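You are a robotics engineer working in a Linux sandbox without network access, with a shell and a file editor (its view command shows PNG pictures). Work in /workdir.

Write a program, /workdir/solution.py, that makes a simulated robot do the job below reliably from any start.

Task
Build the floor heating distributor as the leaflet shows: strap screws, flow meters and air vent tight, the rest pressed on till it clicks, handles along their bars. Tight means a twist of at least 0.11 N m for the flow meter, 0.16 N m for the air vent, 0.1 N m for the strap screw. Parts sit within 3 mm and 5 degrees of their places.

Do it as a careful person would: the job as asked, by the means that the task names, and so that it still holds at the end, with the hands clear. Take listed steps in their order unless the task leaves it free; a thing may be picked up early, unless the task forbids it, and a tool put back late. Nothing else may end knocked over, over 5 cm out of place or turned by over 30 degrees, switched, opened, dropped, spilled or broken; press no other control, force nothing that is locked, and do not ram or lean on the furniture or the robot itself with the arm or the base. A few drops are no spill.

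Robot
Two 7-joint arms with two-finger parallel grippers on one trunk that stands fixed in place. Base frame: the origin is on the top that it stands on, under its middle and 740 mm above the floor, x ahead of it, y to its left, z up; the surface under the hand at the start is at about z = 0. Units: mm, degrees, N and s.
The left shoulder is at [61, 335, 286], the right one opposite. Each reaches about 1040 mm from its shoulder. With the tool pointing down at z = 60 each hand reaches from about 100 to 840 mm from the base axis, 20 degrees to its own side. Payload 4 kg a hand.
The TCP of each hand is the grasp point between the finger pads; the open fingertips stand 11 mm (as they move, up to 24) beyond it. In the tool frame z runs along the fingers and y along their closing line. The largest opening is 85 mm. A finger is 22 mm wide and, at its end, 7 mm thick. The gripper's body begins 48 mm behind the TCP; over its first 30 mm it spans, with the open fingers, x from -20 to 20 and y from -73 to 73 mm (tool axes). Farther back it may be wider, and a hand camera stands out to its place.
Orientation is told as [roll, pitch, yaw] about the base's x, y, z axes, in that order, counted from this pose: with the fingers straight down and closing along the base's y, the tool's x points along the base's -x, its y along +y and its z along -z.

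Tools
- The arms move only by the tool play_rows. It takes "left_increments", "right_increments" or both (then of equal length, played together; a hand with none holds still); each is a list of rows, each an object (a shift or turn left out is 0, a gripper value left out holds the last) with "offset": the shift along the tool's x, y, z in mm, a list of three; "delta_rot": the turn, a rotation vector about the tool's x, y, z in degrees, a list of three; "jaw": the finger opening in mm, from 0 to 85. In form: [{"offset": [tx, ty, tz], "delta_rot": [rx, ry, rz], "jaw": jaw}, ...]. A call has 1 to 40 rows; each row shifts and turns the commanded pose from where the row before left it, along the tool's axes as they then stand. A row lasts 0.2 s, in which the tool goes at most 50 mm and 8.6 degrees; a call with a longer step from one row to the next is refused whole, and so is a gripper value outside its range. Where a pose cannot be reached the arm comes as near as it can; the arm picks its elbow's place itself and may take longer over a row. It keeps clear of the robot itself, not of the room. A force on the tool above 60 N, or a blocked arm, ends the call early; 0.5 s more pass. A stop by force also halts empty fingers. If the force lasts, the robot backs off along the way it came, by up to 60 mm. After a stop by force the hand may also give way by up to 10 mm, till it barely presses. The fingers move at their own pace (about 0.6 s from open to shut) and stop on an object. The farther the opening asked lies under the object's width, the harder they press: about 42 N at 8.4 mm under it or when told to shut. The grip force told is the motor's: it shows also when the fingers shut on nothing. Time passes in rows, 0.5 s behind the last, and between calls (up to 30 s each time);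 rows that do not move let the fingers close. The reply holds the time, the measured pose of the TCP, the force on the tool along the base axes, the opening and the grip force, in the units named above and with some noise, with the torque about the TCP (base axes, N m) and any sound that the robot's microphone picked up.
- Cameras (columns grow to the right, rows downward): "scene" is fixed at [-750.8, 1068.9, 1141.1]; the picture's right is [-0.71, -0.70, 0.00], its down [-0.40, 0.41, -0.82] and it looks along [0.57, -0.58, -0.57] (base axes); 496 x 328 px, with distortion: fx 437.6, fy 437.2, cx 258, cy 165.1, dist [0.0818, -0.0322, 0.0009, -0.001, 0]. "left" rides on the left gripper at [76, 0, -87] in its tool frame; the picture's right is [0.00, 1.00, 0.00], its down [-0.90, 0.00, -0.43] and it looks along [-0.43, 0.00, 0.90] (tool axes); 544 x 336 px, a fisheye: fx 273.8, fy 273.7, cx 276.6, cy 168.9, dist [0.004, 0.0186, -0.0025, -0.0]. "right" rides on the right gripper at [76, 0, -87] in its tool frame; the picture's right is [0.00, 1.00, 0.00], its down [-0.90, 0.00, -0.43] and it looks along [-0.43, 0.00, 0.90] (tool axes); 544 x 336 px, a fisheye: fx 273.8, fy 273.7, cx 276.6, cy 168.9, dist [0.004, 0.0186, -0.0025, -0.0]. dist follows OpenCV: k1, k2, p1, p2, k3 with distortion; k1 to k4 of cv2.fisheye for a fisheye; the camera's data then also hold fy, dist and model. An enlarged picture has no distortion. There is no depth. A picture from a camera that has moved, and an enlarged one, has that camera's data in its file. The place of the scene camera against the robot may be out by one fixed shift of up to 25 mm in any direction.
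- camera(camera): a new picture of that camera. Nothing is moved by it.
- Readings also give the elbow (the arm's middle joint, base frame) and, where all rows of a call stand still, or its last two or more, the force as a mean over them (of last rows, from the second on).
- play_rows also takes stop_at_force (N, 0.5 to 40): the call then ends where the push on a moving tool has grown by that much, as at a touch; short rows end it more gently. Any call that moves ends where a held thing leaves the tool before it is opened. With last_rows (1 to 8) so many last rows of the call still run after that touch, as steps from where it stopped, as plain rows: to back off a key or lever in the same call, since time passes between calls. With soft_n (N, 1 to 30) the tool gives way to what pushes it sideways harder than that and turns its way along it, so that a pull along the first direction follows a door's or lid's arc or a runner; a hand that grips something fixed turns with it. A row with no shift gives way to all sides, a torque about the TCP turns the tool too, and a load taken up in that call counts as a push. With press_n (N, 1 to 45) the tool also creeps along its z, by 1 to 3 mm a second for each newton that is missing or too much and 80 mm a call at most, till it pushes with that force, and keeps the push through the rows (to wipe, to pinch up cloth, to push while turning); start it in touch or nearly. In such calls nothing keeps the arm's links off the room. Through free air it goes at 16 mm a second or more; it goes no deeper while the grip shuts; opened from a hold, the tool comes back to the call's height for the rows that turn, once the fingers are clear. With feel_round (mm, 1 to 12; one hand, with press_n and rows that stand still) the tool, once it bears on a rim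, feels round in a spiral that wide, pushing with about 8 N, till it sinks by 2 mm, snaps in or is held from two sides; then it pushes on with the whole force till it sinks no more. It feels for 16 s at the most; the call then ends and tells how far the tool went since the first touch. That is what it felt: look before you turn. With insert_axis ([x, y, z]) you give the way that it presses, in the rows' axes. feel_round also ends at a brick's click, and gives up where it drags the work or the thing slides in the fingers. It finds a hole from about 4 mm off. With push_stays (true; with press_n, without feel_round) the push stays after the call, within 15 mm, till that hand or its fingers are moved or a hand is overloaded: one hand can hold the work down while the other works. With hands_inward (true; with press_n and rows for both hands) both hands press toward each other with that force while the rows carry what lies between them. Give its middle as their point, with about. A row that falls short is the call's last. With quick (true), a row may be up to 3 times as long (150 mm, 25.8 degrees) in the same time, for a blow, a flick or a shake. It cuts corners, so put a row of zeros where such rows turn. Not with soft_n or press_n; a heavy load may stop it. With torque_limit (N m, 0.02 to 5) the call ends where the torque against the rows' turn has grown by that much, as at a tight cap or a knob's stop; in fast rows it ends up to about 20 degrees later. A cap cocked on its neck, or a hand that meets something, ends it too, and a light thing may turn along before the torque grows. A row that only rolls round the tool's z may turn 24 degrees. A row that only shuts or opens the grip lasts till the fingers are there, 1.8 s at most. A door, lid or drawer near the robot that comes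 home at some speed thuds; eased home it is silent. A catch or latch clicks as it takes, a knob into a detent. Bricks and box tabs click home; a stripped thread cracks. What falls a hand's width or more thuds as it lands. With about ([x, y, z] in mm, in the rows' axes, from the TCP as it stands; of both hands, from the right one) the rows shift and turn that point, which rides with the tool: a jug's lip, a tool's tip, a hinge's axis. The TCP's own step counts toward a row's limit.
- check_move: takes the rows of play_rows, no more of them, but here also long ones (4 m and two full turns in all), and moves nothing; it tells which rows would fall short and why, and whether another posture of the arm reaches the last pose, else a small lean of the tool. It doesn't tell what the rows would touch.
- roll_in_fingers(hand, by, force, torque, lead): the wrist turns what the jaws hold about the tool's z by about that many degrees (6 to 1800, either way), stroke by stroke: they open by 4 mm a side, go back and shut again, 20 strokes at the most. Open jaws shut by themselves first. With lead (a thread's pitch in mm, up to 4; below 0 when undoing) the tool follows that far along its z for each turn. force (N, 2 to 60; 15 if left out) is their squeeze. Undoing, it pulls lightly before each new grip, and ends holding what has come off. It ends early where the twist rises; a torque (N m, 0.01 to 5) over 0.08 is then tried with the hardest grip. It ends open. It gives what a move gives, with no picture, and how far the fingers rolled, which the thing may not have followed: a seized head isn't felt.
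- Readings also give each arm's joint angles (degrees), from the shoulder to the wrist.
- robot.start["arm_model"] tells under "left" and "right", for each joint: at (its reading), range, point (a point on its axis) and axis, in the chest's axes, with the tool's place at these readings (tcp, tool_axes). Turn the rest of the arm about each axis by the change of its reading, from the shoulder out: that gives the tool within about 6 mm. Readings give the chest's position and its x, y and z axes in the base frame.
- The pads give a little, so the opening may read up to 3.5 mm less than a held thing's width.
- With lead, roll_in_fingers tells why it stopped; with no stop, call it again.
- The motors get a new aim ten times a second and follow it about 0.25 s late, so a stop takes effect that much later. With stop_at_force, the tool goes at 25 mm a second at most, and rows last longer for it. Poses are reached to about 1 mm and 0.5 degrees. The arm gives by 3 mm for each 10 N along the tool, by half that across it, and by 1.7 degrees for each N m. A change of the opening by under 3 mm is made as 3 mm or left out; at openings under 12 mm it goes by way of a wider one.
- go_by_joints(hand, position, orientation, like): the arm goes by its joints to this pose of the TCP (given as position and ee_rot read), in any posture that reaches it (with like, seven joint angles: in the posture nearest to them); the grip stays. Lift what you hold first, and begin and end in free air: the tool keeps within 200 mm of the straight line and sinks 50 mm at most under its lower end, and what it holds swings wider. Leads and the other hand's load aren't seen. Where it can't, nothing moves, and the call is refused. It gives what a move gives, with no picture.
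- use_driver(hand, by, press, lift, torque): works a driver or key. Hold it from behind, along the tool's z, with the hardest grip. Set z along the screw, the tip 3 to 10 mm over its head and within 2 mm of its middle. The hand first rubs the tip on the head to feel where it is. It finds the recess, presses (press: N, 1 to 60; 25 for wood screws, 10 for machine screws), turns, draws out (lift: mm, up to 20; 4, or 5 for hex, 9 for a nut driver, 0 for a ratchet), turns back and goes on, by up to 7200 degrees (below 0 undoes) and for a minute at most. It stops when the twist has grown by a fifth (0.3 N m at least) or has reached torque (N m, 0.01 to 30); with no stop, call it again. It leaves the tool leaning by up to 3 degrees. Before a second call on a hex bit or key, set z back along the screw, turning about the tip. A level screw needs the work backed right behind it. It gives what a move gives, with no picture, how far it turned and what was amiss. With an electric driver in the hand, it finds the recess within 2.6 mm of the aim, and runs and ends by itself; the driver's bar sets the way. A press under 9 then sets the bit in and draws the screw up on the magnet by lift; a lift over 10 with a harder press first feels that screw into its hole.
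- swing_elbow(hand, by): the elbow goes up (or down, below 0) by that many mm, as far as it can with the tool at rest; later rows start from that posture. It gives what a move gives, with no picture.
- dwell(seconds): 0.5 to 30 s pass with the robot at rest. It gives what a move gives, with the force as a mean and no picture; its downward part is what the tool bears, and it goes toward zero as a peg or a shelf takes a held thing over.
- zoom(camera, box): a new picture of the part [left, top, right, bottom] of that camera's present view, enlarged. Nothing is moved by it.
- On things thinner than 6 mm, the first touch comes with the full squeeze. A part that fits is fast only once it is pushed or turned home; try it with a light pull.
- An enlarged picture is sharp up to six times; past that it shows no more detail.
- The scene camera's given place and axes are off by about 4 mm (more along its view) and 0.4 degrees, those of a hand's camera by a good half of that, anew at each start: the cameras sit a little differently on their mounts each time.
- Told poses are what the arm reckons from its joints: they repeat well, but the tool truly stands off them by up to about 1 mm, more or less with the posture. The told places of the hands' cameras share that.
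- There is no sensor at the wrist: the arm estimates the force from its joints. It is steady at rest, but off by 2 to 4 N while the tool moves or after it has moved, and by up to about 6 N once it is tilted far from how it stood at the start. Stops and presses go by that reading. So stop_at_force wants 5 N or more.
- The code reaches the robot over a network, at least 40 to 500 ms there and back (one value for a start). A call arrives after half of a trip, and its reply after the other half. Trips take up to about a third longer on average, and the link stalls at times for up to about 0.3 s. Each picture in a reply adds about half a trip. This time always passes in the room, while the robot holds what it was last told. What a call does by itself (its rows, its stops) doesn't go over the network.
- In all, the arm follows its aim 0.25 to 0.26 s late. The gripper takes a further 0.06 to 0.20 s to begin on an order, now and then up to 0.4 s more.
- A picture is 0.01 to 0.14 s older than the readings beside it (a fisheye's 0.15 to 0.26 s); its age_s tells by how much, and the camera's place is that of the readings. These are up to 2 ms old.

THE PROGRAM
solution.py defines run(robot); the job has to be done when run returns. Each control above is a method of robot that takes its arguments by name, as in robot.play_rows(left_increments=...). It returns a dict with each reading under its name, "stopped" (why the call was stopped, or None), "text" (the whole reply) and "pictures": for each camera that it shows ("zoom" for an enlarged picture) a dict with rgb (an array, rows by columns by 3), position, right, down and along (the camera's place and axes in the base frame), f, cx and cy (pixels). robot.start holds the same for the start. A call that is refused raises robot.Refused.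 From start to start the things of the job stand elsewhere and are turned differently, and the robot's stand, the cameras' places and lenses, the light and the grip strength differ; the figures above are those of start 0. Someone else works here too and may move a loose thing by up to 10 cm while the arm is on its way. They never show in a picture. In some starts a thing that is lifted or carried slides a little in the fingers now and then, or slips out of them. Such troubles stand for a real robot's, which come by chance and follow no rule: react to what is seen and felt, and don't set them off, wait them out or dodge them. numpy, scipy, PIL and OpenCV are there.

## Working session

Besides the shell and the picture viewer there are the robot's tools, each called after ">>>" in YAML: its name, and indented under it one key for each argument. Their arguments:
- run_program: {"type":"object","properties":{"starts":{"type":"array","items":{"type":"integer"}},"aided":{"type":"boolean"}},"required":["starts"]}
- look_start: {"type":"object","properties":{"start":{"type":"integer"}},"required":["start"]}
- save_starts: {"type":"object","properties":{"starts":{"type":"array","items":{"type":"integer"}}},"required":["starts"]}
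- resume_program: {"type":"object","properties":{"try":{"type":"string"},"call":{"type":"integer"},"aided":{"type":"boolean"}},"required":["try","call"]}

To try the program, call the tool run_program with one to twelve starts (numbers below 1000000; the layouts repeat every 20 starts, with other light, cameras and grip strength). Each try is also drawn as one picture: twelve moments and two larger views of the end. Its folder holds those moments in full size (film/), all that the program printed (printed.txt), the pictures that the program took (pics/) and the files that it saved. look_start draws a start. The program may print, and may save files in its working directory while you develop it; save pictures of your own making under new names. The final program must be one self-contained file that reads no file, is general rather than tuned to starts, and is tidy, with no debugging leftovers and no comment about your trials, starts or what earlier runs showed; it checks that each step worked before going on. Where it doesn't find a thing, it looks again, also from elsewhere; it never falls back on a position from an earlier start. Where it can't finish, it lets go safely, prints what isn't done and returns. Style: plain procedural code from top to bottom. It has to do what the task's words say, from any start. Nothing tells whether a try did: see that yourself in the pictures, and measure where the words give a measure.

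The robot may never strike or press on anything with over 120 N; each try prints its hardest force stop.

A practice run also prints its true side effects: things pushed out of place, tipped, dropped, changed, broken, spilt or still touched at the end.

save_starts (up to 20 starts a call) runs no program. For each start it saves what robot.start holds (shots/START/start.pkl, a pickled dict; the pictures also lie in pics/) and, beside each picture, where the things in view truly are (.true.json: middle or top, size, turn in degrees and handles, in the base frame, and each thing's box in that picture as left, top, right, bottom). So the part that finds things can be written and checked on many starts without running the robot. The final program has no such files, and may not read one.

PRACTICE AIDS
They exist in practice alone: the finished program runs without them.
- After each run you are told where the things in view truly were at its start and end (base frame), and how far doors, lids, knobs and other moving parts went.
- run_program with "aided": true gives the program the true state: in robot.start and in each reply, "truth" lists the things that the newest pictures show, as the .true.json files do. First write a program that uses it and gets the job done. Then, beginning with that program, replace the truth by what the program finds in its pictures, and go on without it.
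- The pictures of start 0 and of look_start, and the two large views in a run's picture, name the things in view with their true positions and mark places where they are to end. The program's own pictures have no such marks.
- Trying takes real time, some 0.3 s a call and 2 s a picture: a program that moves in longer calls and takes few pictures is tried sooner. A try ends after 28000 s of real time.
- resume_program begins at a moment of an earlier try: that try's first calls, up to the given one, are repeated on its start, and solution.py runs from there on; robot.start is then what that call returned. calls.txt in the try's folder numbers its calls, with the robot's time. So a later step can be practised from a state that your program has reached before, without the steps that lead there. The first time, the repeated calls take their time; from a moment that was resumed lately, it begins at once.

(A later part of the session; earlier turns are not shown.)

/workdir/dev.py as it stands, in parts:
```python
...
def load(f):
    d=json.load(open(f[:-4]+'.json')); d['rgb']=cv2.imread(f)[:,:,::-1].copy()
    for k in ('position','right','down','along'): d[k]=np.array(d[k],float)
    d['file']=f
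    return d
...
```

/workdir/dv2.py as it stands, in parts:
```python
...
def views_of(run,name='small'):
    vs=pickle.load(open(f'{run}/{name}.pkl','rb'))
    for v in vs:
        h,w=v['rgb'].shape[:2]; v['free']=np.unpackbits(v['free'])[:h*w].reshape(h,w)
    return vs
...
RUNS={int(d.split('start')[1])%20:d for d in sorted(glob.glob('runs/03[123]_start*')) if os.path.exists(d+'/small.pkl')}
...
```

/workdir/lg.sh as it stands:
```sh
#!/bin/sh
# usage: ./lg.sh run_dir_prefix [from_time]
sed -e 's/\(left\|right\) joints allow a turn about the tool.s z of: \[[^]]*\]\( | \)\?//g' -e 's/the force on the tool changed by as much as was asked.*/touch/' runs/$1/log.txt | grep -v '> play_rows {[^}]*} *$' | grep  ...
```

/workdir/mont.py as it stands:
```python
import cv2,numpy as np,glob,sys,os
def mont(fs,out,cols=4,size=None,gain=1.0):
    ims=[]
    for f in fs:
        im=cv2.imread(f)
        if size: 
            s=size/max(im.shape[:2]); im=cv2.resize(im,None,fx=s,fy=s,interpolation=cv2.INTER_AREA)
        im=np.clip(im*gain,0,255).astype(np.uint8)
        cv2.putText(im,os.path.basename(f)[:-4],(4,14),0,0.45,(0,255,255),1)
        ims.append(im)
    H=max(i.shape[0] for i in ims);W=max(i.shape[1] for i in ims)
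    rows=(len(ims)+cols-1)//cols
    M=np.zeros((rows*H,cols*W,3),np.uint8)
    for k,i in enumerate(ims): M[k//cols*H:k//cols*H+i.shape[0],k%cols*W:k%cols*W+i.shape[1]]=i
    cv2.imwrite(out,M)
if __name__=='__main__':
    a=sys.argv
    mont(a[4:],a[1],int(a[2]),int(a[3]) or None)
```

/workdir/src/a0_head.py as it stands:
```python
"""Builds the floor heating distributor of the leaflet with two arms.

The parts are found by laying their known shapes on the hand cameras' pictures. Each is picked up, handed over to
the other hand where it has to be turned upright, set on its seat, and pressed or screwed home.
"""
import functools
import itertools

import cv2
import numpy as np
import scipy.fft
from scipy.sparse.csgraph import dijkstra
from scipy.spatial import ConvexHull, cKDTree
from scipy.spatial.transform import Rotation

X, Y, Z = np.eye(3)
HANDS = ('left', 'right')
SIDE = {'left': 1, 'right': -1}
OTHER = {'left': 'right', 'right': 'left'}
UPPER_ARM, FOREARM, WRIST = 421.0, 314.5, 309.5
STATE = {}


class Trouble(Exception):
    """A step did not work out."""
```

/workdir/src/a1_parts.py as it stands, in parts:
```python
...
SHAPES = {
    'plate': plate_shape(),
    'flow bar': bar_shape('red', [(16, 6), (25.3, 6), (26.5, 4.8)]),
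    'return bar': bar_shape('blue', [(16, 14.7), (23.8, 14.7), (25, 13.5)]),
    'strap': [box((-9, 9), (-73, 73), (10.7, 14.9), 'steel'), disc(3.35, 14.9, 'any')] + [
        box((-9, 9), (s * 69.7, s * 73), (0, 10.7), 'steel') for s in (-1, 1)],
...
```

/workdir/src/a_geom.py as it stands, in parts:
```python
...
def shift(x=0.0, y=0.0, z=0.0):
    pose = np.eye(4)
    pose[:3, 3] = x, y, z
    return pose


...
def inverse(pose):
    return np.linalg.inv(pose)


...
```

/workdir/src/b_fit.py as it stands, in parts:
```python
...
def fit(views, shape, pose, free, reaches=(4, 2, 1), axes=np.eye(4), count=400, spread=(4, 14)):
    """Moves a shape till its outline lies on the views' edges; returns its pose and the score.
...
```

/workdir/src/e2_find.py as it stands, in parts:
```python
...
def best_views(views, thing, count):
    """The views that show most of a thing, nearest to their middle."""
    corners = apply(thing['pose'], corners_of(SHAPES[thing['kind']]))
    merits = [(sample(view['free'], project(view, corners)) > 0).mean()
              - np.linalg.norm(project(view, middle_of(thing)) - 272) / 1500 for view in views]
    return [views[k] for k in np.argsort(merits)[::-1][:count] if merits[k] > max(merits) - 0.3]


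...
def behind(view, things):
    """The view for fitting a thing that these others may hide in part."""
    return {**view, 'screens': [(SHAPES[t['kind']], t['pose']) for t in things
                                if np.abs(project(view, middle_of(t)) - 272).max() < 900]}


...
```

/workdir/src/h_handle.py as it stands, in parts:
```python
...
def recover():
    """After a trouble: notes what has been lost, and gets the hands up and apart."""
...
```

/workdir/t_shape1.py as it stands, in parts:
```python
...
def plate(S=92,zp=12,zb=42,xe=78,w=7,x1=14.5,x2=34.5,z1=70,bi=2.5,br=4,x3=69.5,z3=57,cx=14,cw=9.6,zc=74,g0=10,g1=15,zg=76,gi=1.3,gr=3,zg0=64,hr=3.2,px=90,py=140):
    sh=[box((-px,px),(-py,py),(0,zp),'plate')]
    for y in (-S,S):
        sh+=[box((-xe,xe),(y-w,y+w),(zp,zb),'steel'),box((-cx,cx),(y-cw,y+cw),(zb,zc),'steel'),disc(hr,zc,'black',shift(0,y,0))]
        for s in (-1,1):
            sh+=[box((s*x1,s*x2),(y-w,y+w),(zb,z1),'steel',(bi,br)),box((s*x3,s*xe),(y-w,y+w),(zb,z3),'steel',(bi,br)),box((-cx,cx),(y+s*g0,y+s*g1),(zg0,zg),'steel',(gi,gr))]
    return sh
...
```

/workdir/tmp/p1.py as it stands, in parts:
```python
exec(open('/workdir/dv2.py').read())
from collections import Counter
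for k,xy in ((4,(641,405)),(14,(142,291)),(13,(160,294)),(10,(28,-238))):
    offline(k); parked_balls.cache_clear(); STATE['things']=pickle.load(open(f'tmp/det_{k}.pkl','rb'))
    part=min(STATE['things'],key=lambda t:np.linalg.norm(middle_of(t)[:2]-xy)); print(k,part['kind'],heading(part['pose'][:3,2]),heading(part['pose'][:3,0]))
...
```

```bash
cd /workdir && W=190 ./lg.sh 037_start8 2050 2410 | grep -v 'host' | head -60; echo; W=190 ./lg.sh 037_start8 915 990 | head
```

```text
2052 #821   measure lock ring [400.5, 159.9, 7.5] 0.92 0.88 ERR [1, 0, 0] tilt 0/0
2052 #821 pick lock ring left [401.0, 160.0, 8.0] cost 0.0 tilt 0 True
2056 #825   measure lock ring [400.6, 159.9, 8.6] 0.89 0.81 ERR [1, 0, 1] tilt 1/0
2062 #828   grip left 28.0 of 28.0
2065 #832   hold lock ring moved 0.6 edges 0.83 w 28.0 [-0.8, -0.4, 0.9][-0.0, -0.7, -0.0] ERR [1, 0, 2] tilt 1/0
2065 #832 aside lock ring [401.0, 160.0, 30.0]
2077 #840   measure lock ring [402.6, 160.1, 7.5] 0.92 0.87 ERR [1, 0, 0] tilt 0/0
2077 #840 pick lock ring left [403.0, 160.0, 8.0] cost 0.0 tilt 0 True
2081 #844   measure lock ring [402.6, 160.0, 8.7] 0.9 0.81 ERR [1, 0, 1] tilt 1/0
2087 #847   grip left 28.0 of 28.0
2090 #851   hold lock ring moved 0.2 edges 0.83 w 28.0 [-0.2, -0.0, 0.3][-0.0, -0.7, -0.0] ERR [0, 0, 1] tilt 1/0
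2090 #851 aside lock ring [400.0, 160.0, 30.0]
2102 #859   measure lock ring [398.2, 158.2, 7.5] 0.92 0.88 ERR [0, 0, 0] tilt 0/0
2102 #859 pick lock ring left [398.0, 158.0, 8.0] cost 0.0 tilt 0 True
2106 #863   measure lock ring [398.2, 158.0, 8.7] 0.9 0.82 ERR [0, 0, 1] tilt 2/0
2112 #866   grip left 28.8 of 28.8
2116 #870   hold lock ring moved 0.7 edges 0.86 w 28.8 [-0.2, -0.4, 1.0][0.0, -1.0, 0.0] ERR [0, 0, 1] tilt 1/0
2116 #870 aside lock ring [401.0, 159.0, 30.0]
2128 #878   measure lock ring [398.9, 161.2, 7.5] 0.93 0.88 ERR [0, 0, 0] tilt 0/0
2128 #878 pick lock ring left [399.0, 161.0, 8.0] cost 0.0 tilt 0 True
2132 #882   measure lock ring [399.0, 161.3, 8.7] 0.89 0.8 ERR [0, 0, 1] tilt 1/0
2138 #885   grip left 28.3 of 28.3
2141 #889   hold lock ring moved 0.5 edges 0.84 w 28.3 [-0.4, -0.2, 1.1][0.0, -0.3, -0.0] ERR [1, 0, 1] tilt 1/0
2141 #889 aside lock ring [401.0, 160.0, 29.0]
2152 #897   measure lock ring [399.3, 159.1, 7.5] 0.92 0.89 ERR [0, 0, 0] tilt 0/0
2152 #897 pick lock ring left [399.0, 159.0, 8.0] cost 0.0 tilt 0 True
2157 #901   measure lock ring [399.4, 159.1, 8.6] 0.9 0.83 ERR [0, 0, 1] tilt 1/0
2162 #904   grip left 28.0 of 28.0
2166 #908   hold lock ring moved 3.1 edges 0.81 w 28.0 [-1.1, -0.3, -2.8][0.0, -1.3, 0.0] ERR [0, 0, -4] tilt 1/0
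2176 #913   both lock ring [0.1, -0.3, -4.3][0.0, -0.5, 0.0] 0.61 0.61 2 ERR [1, 0, 0] tilt 1/0
2187 #916 aside lock ring [400.0, 160.0, 30.0]
2198 #924   measure lock ring [396.7, 162.3, 7.5] 0.38 0.27 ERR [3, -1, 0] tilt 0/0
2198 #924 trouble the lock ring is not where it was
2214 #931   measure lock ring [74.5, 51.8, 7.5] 0.9 0.8 ERR [1, 0, 0] tilt 0/0
2214 #931 pick lock ring right [75.0, 52.0, 8.0] cost 4.0 tilt 0 True
2226 #937   measure lock ring [74.6, 51.9, 7.5] 0.89 0.79 ERR [1, 0, 0] tilt 0/0
2235 #940   grip right 28.8 of 29
2238 #944   hold lock ring moved 1.1 edges 0.83 w 28.8 [-0.6, 0.5, -0.6][-0.0, 0.2, -0.0] ERR [1, 0, 0] tilt 0/0
2243 #947   hold lock ring moved 0.3 edges 0.79 w 28.8 [0.1, 0.3, 0.1][-0.0, 0.5, 0.0] ERR [1, -1, 1] tilt 0/0
2248 #950   down lock ring [0.0, 0.2, -0.7]
2252 #951     > play_rows {'press_n': 28} heard: snap
2254 #953   pushed lock ring [0.0, -0.1, -2.3]
2261 #959   top lock ring -0.2 force 0 snapped True
2261 #959 done lock ring
2273 #966   measure lock ring [582.9, 195.3, 7.5] 0.93 0.89 ERR [1, 0, 0] tilt 0/0
2273 #966 pick lock ring left [583.0, 195.0, 8.0] cost 0.0 tilt 0 True
2277 #970   measure lock ring [582.9, 195.2, 8.9] 0.88 0.77 ERR [1, 0, 1] tilt 1/0
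2283 #973   grip left 28.8 of 28.8
2286 #977   hold lock ring moved 0.6 edges 0.82 w 28.8 [-0.5, -0.2, 1.2][-0.0, -0.6, 0.0] ERR [1, 1, 2] tilt 1/0
2286 #977 aside lock ring [401.0, 160.0, 30.0]
2298 #986   measure lock ring [400.5, 161.3, 7.5] 0.63 0.46 ERR [7, -2, 0] tilt 0/0
2298 #986 pick lock ring left [401.0, 161.0, 8.0] cost 0.0 tilt 0 True
2302 #990   measure lock ring [399.8, 160.3, 7.5] 0.41 0.33 ERR [6, -3, 0] tilt 0/0
2308 #993   grip left 28.8 of 29
2311 #997   hold lock ring moved 3.4 edges 0.25 w 28.8 [1.9, -2.1, 0.7][0.0, -1.0, -0.0] ERR [6, -4, 0] tilt 0/0
2322 #1002   both lock ring [1.3, -0.1, -16.8][-0.0, 1.7, -0.0] 0.58 0.27 2 ERR [1, 0, 1] tilt 2/0
2338 #1009   hold lock ring moved 0.6 edges 0.71 w 28.8 [-0.8, -0.2, 0.2][-0.0, -0.5, -0.0] ERR [1, -1, 1] tilt 0/2
2344 #1016   down lock ring [0.1, -0.5, 47.1]
2352 #1017     > play_rows {'press_n': 7, 'feel_round': 4} the left tool went since the first touch: [0.9, -1.4, -3.1] | stopped in row 4 (left hand): it sank and bears again, or is held fro
2352 #1018   felt lock ring [1.5, -2.0, 43.1]

916 #410   measure screw [489.2, 159.8, 4.6] 0.65 0.47 
916 #410 pick screw left [489.0, 160.0, 5.0] cost 0.3 tilt 0 True
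921 #414   measure screw [489.0, 159.9, 4.6] 0.5 0.54 
926 #417   grip left 4.5 of 5
929 #419     > play_rows {} stopped in row 2 (left hand): the held thing left the tool
929 #419 trouble the left hand was stopped in row 2 (left hand): the held thing left the tool; the commanded pose is now the measured one
941 #426 found screw [500.0, 141.0, 5.0] [-1.0, 0.0, 0.2] 0.54
951 #431   measure screw [500.1, 142.3, 4.6] 0.65 0.5 
951 #431 pick screw left [500.0, 142.0, 5.0] cost 1.8 tilt 0 True
956 #435   measure screw [499.8, 142.2, 4.6] 0.48 0.53 
```

```bash
cd /workdir && W=170 ./lg.sh 037_start13 | grep -E 'short|trouble|cap|aside' | awk '{k=$3 $4 $5; if (c[k]++<5) print}' | head -40; echo; W=170 ./lg.sh 037_start14 3250 | grep -v host| awk '{k=$3 $4 $5; if (c[k]++<4) print}' | head -60
```

```text
1081 #408     > play_rows {} right hand out of reach, approached as far as the arm can: row 17 (row 17: joint 6, 7 at its end (1 is at the shoulder); short by 1.0 mm and 
1082 #409     > play_rows {} right hand out of reach, approached as far as the arm can: row 1 (row 1: joint 6, 7 at its end (1 is at the shoulder); short by 1.0 mm and 6.
1083 #410     > play_rows {} right hand out of reach, approached as far as the arm can: row 1 (row 1: joint 6, 7 at its end (1 is at the shoulder); short by 2.0 mm and 6.
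1085 #412     > play_rows {} right hand out of reach, approached as far as the arm can: row 1 (row 1: joint 6, 7 at its end (1 is at the shoulder); short by 3.0 mm and 6.
1085 #412 short right [-0.2, -4.2, -0.3] 12.315098407959619 [80.9, 88.1, 125.7, 126.6, -65.7, 117.1, -175.5] [-0.6, -0.6, -2.2]
1085 #412 trouble the right hand fell short
1225 #428     > play_rows {} right hand out of reach, approached as far as the arm can: row 20 (row 20: joint 6, 7 at its end (1 is at the shoulder); short by 1.0 mm and 
1229 #432 short right [-1.1, -4.3, -0.5] 12.614788055980865 [81.1, 88.1, 125.6, 126.7, -65.6, 116.9, -175.3] [0.0, 0.4, 0.1]
1229 #432 trouble the right hand fell short
1374 #454 short right [-0.5, -4.4, -0.0] 12.205411908496687 [81.1, 88.4, 125.9, 126.5, -65.6, 117.1, -175.9] [0.4, 0.4, -0.6]
1374 #454 trouble the right hand fell short
1545 #512 aside screw [160.0, -6.0, 34.0]
1578 #525 trouble the screw is not where it was
2658 #795 trouble the lock ring has moved
2676 #802 trouble the lock ring is not where it was
2803 #860 aside lock ring [346.0, 257.0, 32.0]
3578 #1215   measure cap [341.1, 398.3, 7.0] 0.84 0.77 
3578 #1215 pick cap left [341.0, 398.0, 7.0] cost 0.3 tilt 0 True
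3590 #1220   measure cap [340.9, 398.1, 8.6] 0.77 0.76 
3601 #1227   hold cap moved 0.3 edges 0.89 w 14.0 [0.5, 0.2, -0.5][0.0, 0.4, 0.0] 
3601 #1227 aside cap [342.0, 259.0, 26.0]
3624 #1237   measure cap [339.2, 261.8, 7.0] 0.82 0.71 
3624 #1237 pick cap left [339.0, 262.0, 7.0] cost 0.2 tilt 0 True
3637 #1243   measure cap [339.4, 261.5, 8.9] 0.72 0.76 
3649 #1250   hold cap moved 0.5 edges 0.85 w 13.7 [0.5, 0.3, -0.2][-0.0, 0.3, -0.0] 
3649 #1250 aside cap [341.0, 259.0, 26.0]
3670 #1260   measure cap [338.7, 261.8, 7.0] 0.81 0.7 
3670 #1260 pick cap left [339.0, 262.0, 7.0] cost 0.3 tilt 0 True
3684 #1266   measure cap [338.7, 261.6, 8.7] 0.72 0.74 
3695 #1273   hold cap moved 0.3 edges 0.82 w 14.0 [0.3, 0.2, -0.7][0.0, 0.5, 0.0] 
3695 #1273 aside cap [341.0, 259.0, 26.0]
3716 #1283   measure cap [338.4, 260.9, 7.0] 0.83 0.74 
3716 #1283 pick cap left [338.0, 261.0, 7.0] cost 0.3 tilt 0 True
3730 #1289   measure cap [338.4, 260.8, 8.7] 0.72 0.75 
3742 #1296   hold cap moved 0.8 edges 0.85 w 14.0 [0.7, 0.7, -0.5][-0.0, 0.6, -0.0] 
3742 #1296 aside cap [342.0, 260.0, 26.0]
3764 #1306   measure cap [339.0, 261.6, 7.0] 0.83 0.73 
3764 #1306 pick cap left [339.0, 262.0, 7.0] cost 0.3 tilt 0 True
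3777 #1312   measure cap [338.9, 261.4, 9.0] 0.72 0.74 
3789 #1319   hold cap moved 0.2 edges 0.84 w 13.7 [0.4, 0.2, -0.5][0.0, 0.5, -0.0] 

3252 #1207   measure cap [398.1, 159.9, 7.0] 0.65 0.88 
3252 #1207 pick cap left [398.0, 160.0, 7.0] cost 0.0 tilt 0 True
3258 #1211   measure cap [398.0, 159.8, 8.5] 0.71 0.76 
3264 #1214   grip left 14.0 of 13.0
3269 #1218   hold cap moved 0.4 edges 0.88 w 14.0 [0.4, 0.2, -0.7][-0.0, 1.3, 0.0] 
3269 #1218 aside cap [401.0, 159.0, 34.0]
3282 #1226   measure cap [399.6, 161.2, 7.0] 0.13 0.12 
3282 #1226 trouble the cap is not where it was
3297 #1233 found cap [386.0, 166.0, 7.0] [-1.0, 0.0, 0.0] 0.75
3308 #1238   measure cap [386.1, 165.3, 6.5] 0.73 0.68 
3308 #1238 pick cap left [386.0, 165.0, 7.0] cost 0.2 tilt 0 True
3314 #1242   measure cap [386.4, 165.5, 8.2] 0.75 0.73 
3320 #1245   grip left 13.6 of 13
3324 #1249   hold cap moved 0.5 edges 0.88 w 13.6 [1.3, 0.1, -1.8][-0.0, 0.3, -0.0] 
3347 #1259   both cap [-1.9, 0.2, 1.9][-0.0, 0.2, 0.0] 0.63 0.58 2 
3354 #1262   grip right 13.6 of 13
3359 #1267   both cap [1.2, -0.2, -0.5][-0.0, -2.5, 0.0] 0.69 0.69 2 
3382 #1276   hold cap moved 1.3 edges 0.83 w 13.6 [0.2, 0.8, -0.4][0.0, 5.9, -0.0] 
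3386 #1279   down cap [0.9, -0.0, 3.9]
3393 #1280     > play_rows {'press_n': 7, 'feel_round': 4} the right tool went since the first touch: [1.1, -0.5, 0.2] | stopped in row 4 (right hand): it sank and bears 
3394 #1281   felt cap [2.1, -0.4, 0.3]
3398 #1282     > play_rows {'press_n': 28} heard: snap
3400 #1284   pushed cap [2.2, 0.1, -1.4]
3409 #1290   top cap 0.3 force 0 snapped True
3424 #1299   top cap -0.1 force 40 snapped True
3430 #1304   top cap 0.5 force 0 snapped True
3430 #1304   HOME cap 0.2999938964843807 -0.100006103515625 0.49999389648439774 
3430 #1305 done cap
3444 #1311   measure blue handle [220.6, -497.7, 10.5] 0.9 0.84 ERR [0, -2, -1] tilt 0/0
3444 #1311 pick blue handle right [221.0, -498.0, 10.0] cost 2.7 tilt 15 False
3455 #1316   measure blue handle [220.5, -497.5, 10.5] 0.85 0.75 ERR [0, -2, 0] tilt 0/0
3462 #1319   grip right 18.0 of 18
3476 #1326   hold blue handle moved 0.9 edges 0.64 w 18.0 [0.0, 0.2, 1.0][0.0, 0.4, 0.0] ERR [1, 0, 0] tilt 0/0
3481 #1329   down blue handle [0.0, -0.2, -3.4]
3485 #1330     > play_rows {'press_n': 28} heard: snap
3487 #1332   pushed blue handle [0.2, 0.2, -5.1]
3496 #1338   top blue handle 5.1 force 0 snapped True
3511 #1347   top blue handle -1.4 force 40 snapped True
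3518 #1352   top blue handle -0.3 force 0 snapped True
3518 #1352   HOME blue handle 5.147491455078111 -1.352508544921875 -0.2525085449218807 ERR [0, 0, 0] tilt 0/0
3518 #1353 done blue handle
3539 #1362   measure red handle [317.3, 239.6, 10.5] 0.91 0.84 ERR [0, -1, 0] tilt 0/0
3539 #1362 pick red handle left [317.0, 240.0, 11.0] cost 1.1 tilt 0 True
3556 #1369   measure red handle [317.4, 239.7, 10.5] 0.87 0.78 ERR [0, -1, -1] tilt 0/0
3563 #1372   grip left 18.0 of 18
3568 #1376   hold red handle moved 1.2 edges 0.70 w 18.0 [-1.0, -0.2, 0.6][0.0, 1.1, 0.0] ERR [1, -1, 0] tilt 0/0
3570 #1377     > go_by_joints {'hand': 'left', 'position': [316.92798654758394, 239.54676946492717, 128.3293541799179], 'orientation': [0.11020183925633432, -0.1907680311
3570 #1377 trouble the left hand was stopped (left hand): the held thing left the tool; the commanded pose is now the measured one
3586 #1384 found red handle [390.0, 282.0, 9.0] [0.0, 1.0, 0.0] 0.73
3594 #1388   measure red handle [390.2, 281.8, 8.9] 0.79 0.6 ERR [1, -1, 0] tilt 90/90
3594 #1388 pick red handle left [390.0, 282.0, 9.0] cost 0.3 tilt 0 False
3608 #1394   measure red handle [390.0, 283.2, 8.9] 0.76 0.51 ERR [1, 0, 0] tilt 90/90
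3614 #1397   grip left 15.9 of 14
3618 #1399 aside red handle [362.0, 183.0, 29.0]
3637 #1408 pick red handle left [361.0, 181.0, 9.0] cost 0.2 tilt 0 False
3654 #1416   grip left 15.9 of 14
3657 #1418 aside red handle [362.0, 183.0, 29.0]
3674 #1427 pick red handle left [361.0, 181.0, 9.0] cost 0.2 tilt 0 False
3692 #1435   grip left 15.9 of 14
3695 #1437 aside red handle [362.0, 183.0, 28.0]
```

```bash
cd /workdir && W=150 ./lg.sh 037_start4 2440 2560 | grep -v host | head -12;  W=150 ./lg.sh 037_start4 3030 | grep -E 'down|push|top|HOME|heard|felt'; W=150 ./lg.sh 037_start9 2800 | grep -E 'down|push|top|HOME|heard|felt|trouble|found'; W=200 ./lg.sh 037_start9 | grep -B2 -A1 short | head; python mont.py tmp/o.jpg 4 400 runs/037_start{4,9,14}/d*_e_*
```

```text
2442 #949   measure actuator [78.2, -78.3, 20.0] 0.94 0.94 ERR [0, 1, 0] tilt 90/90
2442 #949 pick actuator left [78.0, -78.0, 20.0] cost 0.2 tilt 0 True
2454 #955   measure actuator [78.0, -78.3, 20.8] 0.89 0.82 ERR [0, 1, 1] tilt 89/90
2461 #958   grip left 40.0 of 40
2464 #962   hold actuator moved 0.5 edges 0.82 w 40.0 [0.6, -0.2, -0.7][-0.0, 0.9, 0.0] ERR [0, 0, 0] tilt 89/90
2466 #963     > go_by_joints {'hand': 'left', 'position': [89.39006396834873, -85.57094905275443, 133.2486830842164], 'orientation': [0.14448737782965
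2466 #963 trouble the left hand was stopped (left hand): the held thing left the tool; the commanded pose is now the measured one
2472 #967   measure actuator [63.3, -167.2, 20.0] 0.94 0.93 ERR [0, 0, 0] tilt 90/90
2472 #967 pick actuator left [63.0, -167.0, 20.0] cost 0.2 tilt 0 True
2480 #972   measure actuator [63.2, -166.9, 20.8] 0.88 0.85 ERR [0, 0, 1] tilt 90/90
2486 #975   grip left 40.0 of 40
2490 #979   hold actuator moved 0.7 edges 0.75 w 40.0 [0.4, 0.5, -0.7][-0.0, 0.4, 0.0] ERR [0, 0, 0] tilt 91/90
3082 #1270   down cap [0.7, -0.5, -1.0]
3085 #1271     > play_rows {'press_n': 28} heard: snap
3088 #1274   pushed cap [0.5, 0.0, -3.2]
3095 #1280   top cap 0.2 force 0 snapped True
3108 #1289   top cap -0.4 force 40 snapped True
3114 #1294   top cap 0.4 force 0 snapped True
3114 #1294   HOME cap 0.19999389648438637 -0.40000610351560795 0.399993896484375 
3202 #1343   down blue handle [0.1, -0.1, -3.0]
3205 #1344     > play_rows {'press_n': 28} heard: snap
3209 #1348   pushed blue handle [0.2, 0.0, -5.6]
3216 #1354   top blue handle -1.0 force 0 snapped True
3231 #1365   top blue handle -1.5 force 40 snapped True
3237 #1370   top blue handle -0.8 force 0 snapped True
3237 #1370   HOME blue handle -0.9550186157226648 -1.4550186157226648 -0.7550186157226619 ERR [0, 0, 0] tilt 0/0
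3285 #1399   down red handle [0.1, 0.8, -3.6]
3288 #1400     > play_rows {'press_n': 28} heard: snap
3290 #1402   pushed red handle [-0.1, 0.9, -6.0]
3298 #1408   top red handle -0.7 force 0 snapped True
3310 #1416   top red handle -1.2 force 40 snapped True
3315 #1421   top red handle -0.6 force 0 snapped True
3315 #1421   HOME red handle -0.7114151000976534 -1.2114151000976534 -0.6114151000976591 ERR [0, 0, 0] tilt 0/0
2802 #1135     > roll_in_fingers {'hand': 'right', 'by': 1800, 'force': 30, 'lead': 0.05, 'torque': 0.24} fingers rolled: 99.0 | strokes: 3 | stopped:
2814 #1136     > roll_in_fingers {'hand': 'right', 'by': 200, 'force': 30, 'lead': 0.05, 'torque': 0.24} fingers rolled: 1.0 | strokes: 2 | stopped: t
2823 #1141   top air vent 0.1 force 0 snapped False
2860 #1167 trouble the cap is not where it was
2874 #1174 found cap [379.0, 162.0, 7.0] [-1.0, 0.0, 0.0] 0.75
2950 #1220   down cap [0.2, 0.0, -1.4]
2956 #1223   pushed cap [0.3, -0.1, -1.9]
2963 #1229   top cap 1.5 force 0 snapped False
2971 #1234     > play_rows {'press_n': 40} heard: snap
2974 #1237   top cap -0.1 force 40 snapped False
2979 #1242   top cap 0.4 force 0 snapped False
2979 #1242   HOME cap 1.4999938964843977 -0.100006103515625 0.399993896484375 
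3018 #1268   down blue handle [0.1, -0.5, -0.1]
3021 #1269     > play_rows {'press_n': 28} heard: snap
3023 #1271   pushed blue handle [0.0, -0.7, -7.7]
3031 #1277   top blue handle 0.6 force 0 snapped True
3043 #1286   top blue handle -1.7 force 40 snapped True
3049 #1291   top blue handle 0.9 force 0 snapped True
3049 #1291   HOME blue handle 0.6001266479492102 -1.699873352050787 0.9001266479492216 ERR [0, 2, 0] tilt 0/0
3077 #1313   down red handle [0.1, -0.2, -3.4]
3082 #1316   pushed red handle [0.4, 0.3, -4.8]
3090 #1323   top red handle 0.7 force 0 snapped False
3099 #1328     > play_rows {'press_n': 40} heard: snap
3103 #1332   top red handle -1.4 force 40 snapped False
3108 #1337   top red handle 0.8 force 0 snapped False
3108 #1337   HOME red handle 0.6968582153320284 -1.403141784667966 0.7968582153320227 ERR [0, 1, 0] tilt 0/0
1001 #459     > roll_in_fingers {'hand': 'right', 'by': 1800, 'force': 30, 'lead': 0.05, 'torque': 0.15000000000000002} fingers rolled: 604.0 | strokes: 7 | stopped: the twist at the wrist rose to the
1012 #460     > roll_in_fingers {'hand': 'right', 'by': 200, 'force': 30, 'lead': 0.05, 'torque': 0.15000000000000002} fingers rolled: 1.0 | strokes: 2 | stopped: the twist at the wrist rose to the to
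1018 #462     > play_rows {} right hand out of reach, approached as far as the arm can: row 16 (row 16: joint 6, 7 at its end (1 is at the shoulder); short by 1.0 mm and 7.0 degrees)
1018 #463     > play_rows {} right hand out of reach, approached as far as the arm can: row 1 (row 1: joint 6, 7 at its end (1 is at the shoulder); short by 1.0 mm and 7.0 degrees)
1021 #466     > play_rows {} right hand out of reach, approached as far as the arm can: row 1 (row 1: joint 6, 7 at its end (1 is at the shoulder); short by 2.0 mm and 7.0 degrees)
1021 #466 short right [-2.8, -4.1, 0.4] 44.873446625112955 [63.4, 88.1, 131.3, 134.5, -57.6, 117.2, -175.5] [-1.0, -1.0, 1.2]
1021 #466 trouble the right hand fell short
1041 #475   floor [0.1, 0.0, -0.1]
```

View /workdir/tmp/o.jpg

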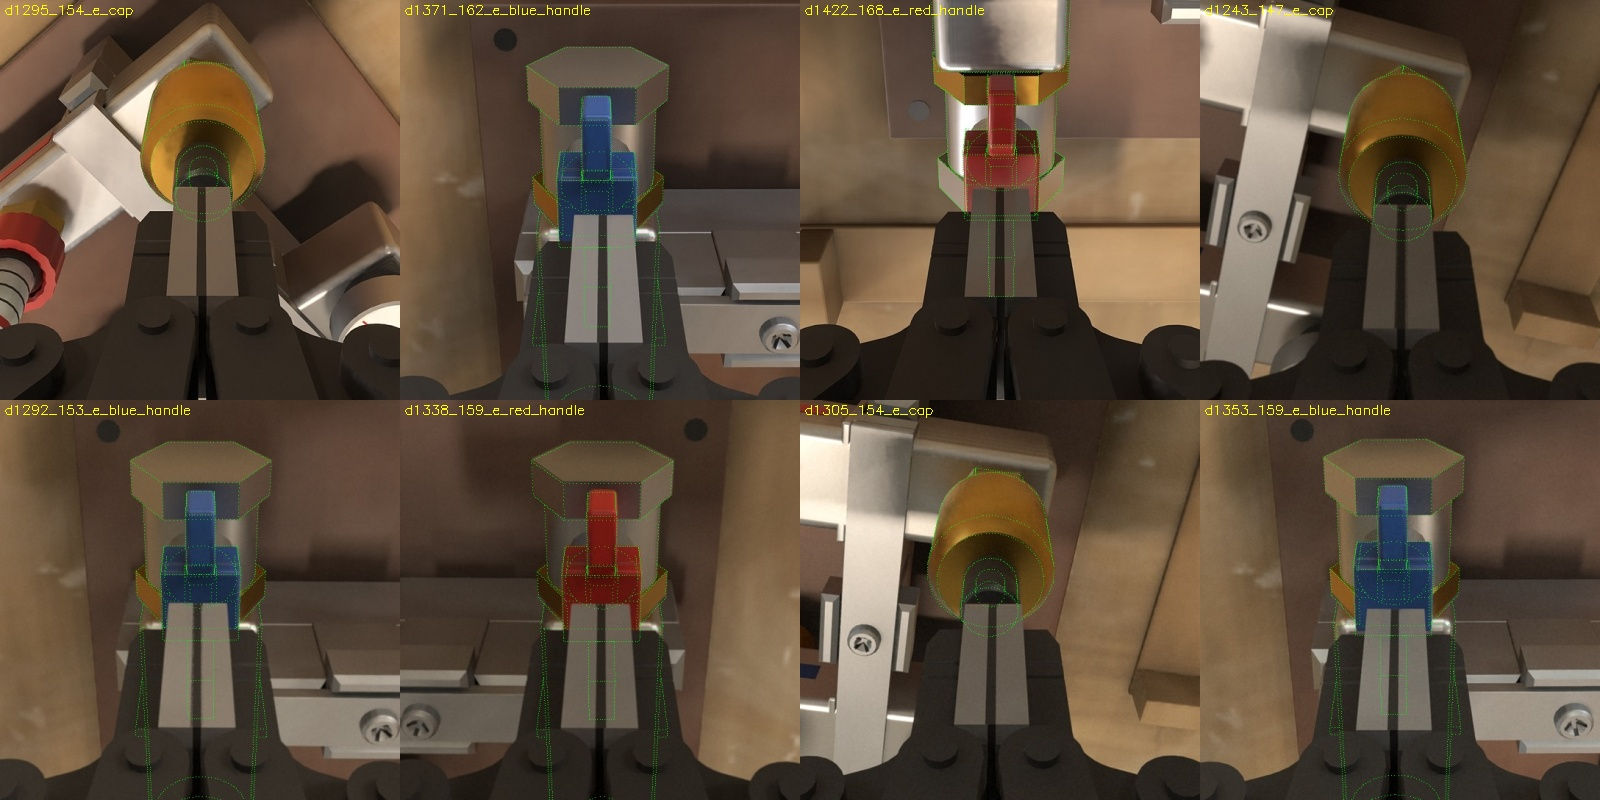

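```bash
cd /workdir
cat > tmp/v3.py <<'E'
exec(open('/workdir/dv2.py').read())
cv2.setNumThreads(1)
ims=[]
for k in range(20):
    W=views_of(RUNS[k],'small'); F=pickle.load(open(f'tmp/det_{k}.pkl','rb')); plate=F[0]['pose']; out=[]
    known=[f for f in F if f['kind']!='cradle']
    for s in (1,-1):
        g={'kind':'cradle','pose':plate@shift(35,235*s)}
        vs=[behind(v,known) for v in best_views(W,g,3)]
        res=[]
        for x in (-20,-10,0,10,20):
          for y in (-20,-10,0,10,20):
            p,e=fit(vs,SHAPES['cradle'],shift(x,y)@g['pose'],(0,1),(7,4,2),spread=(10,3),count=200)
            res.append((round(float(e),2),(inverse(plate)@p)[:2,3].round().tolist()))
        res.sort(reverse=True); out+=[res[0],next(r for r in res if np.abs(np.subtract(r[1],res[0][1])).max()>8)[0]]
    print(k,*out,flush=True)
E
python tmp/v3.py
```

```text
0 (0.57, [37.0, 239.0]) 0.52 (0.43, [55.0, -232.0]) 0.42
1 (0.29, [34.0, 235.0]) 0.28 (0.53, [35.0, -236.0]) 0.44
2 (0.7, [34.0, 234.0]) 0.6 (0.43, [34.0, -239.0]) 0.4
3 (0.21, [34.0, 234.0]) 0.16 (0.35, [35.0, -235.0]) 0.32
4 (0.48, [37.0, 231.0]) 0.38 (0.45, [55.0, -235.0]) 0.43
5 (0.28, [44.0, 235.0]) 0.15 (0.35, [24.0, -234.0]) 0.35
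6 (0.5, [33.0, 238.0]) 0.43 (0.41, [20.0, -230.0]) 0.4
7 (0.17, [55.0, 240.0]) 0.17 (0.52, [32.0, -236.0]) 0.44
8 (0.7, [39.0, 233.0]) 0.61 (0.39, [38.0, -233.0]) 0.38
9 (0.11, [55.0, 237.0]) 0.11 (0.34, [15.0, -237.0]) 0.33
10 (0.28, [51.0, 230.0]) 0.26 (0.41, [26.0, -233.0]) 0.41
11 (0.26, [35.0, 232.0]) 0.13 (0.42, [19.0, -235.0]) 0.37
12 (0.13, [45.0, 236.0]) 0.13 (0.34, [20.0, -236.0]) 0.32
13 (0.12, [28.0, 231.0]) 0.1 (0.57, [35.0, -235.0]) 0.46
14 (0.16, [55.0, 237.0]) 0.12 (0.3, [25.0, -241.0]) 0.28
15 (0.31, [34.0, 236.0]) 0.24 (0.45, [26.0, -233.0]) 0.42
16 (0.48, [45.0, 233.0]) 0.47 (0.38, [38.0, -239.0]) 0.36
17 (0.14, [45.0, 241.0]) 0.14 (0.35, [47.0, -228.0]) 0.33
18 (0.1, [35.0, 249.0]) 0.1 (0.44, [55.0, -232.0]) 0.43
19 (0.29, [42.0, 229.0]) 0.28 (0.5, [23.0, -232.0]) 0.5
```

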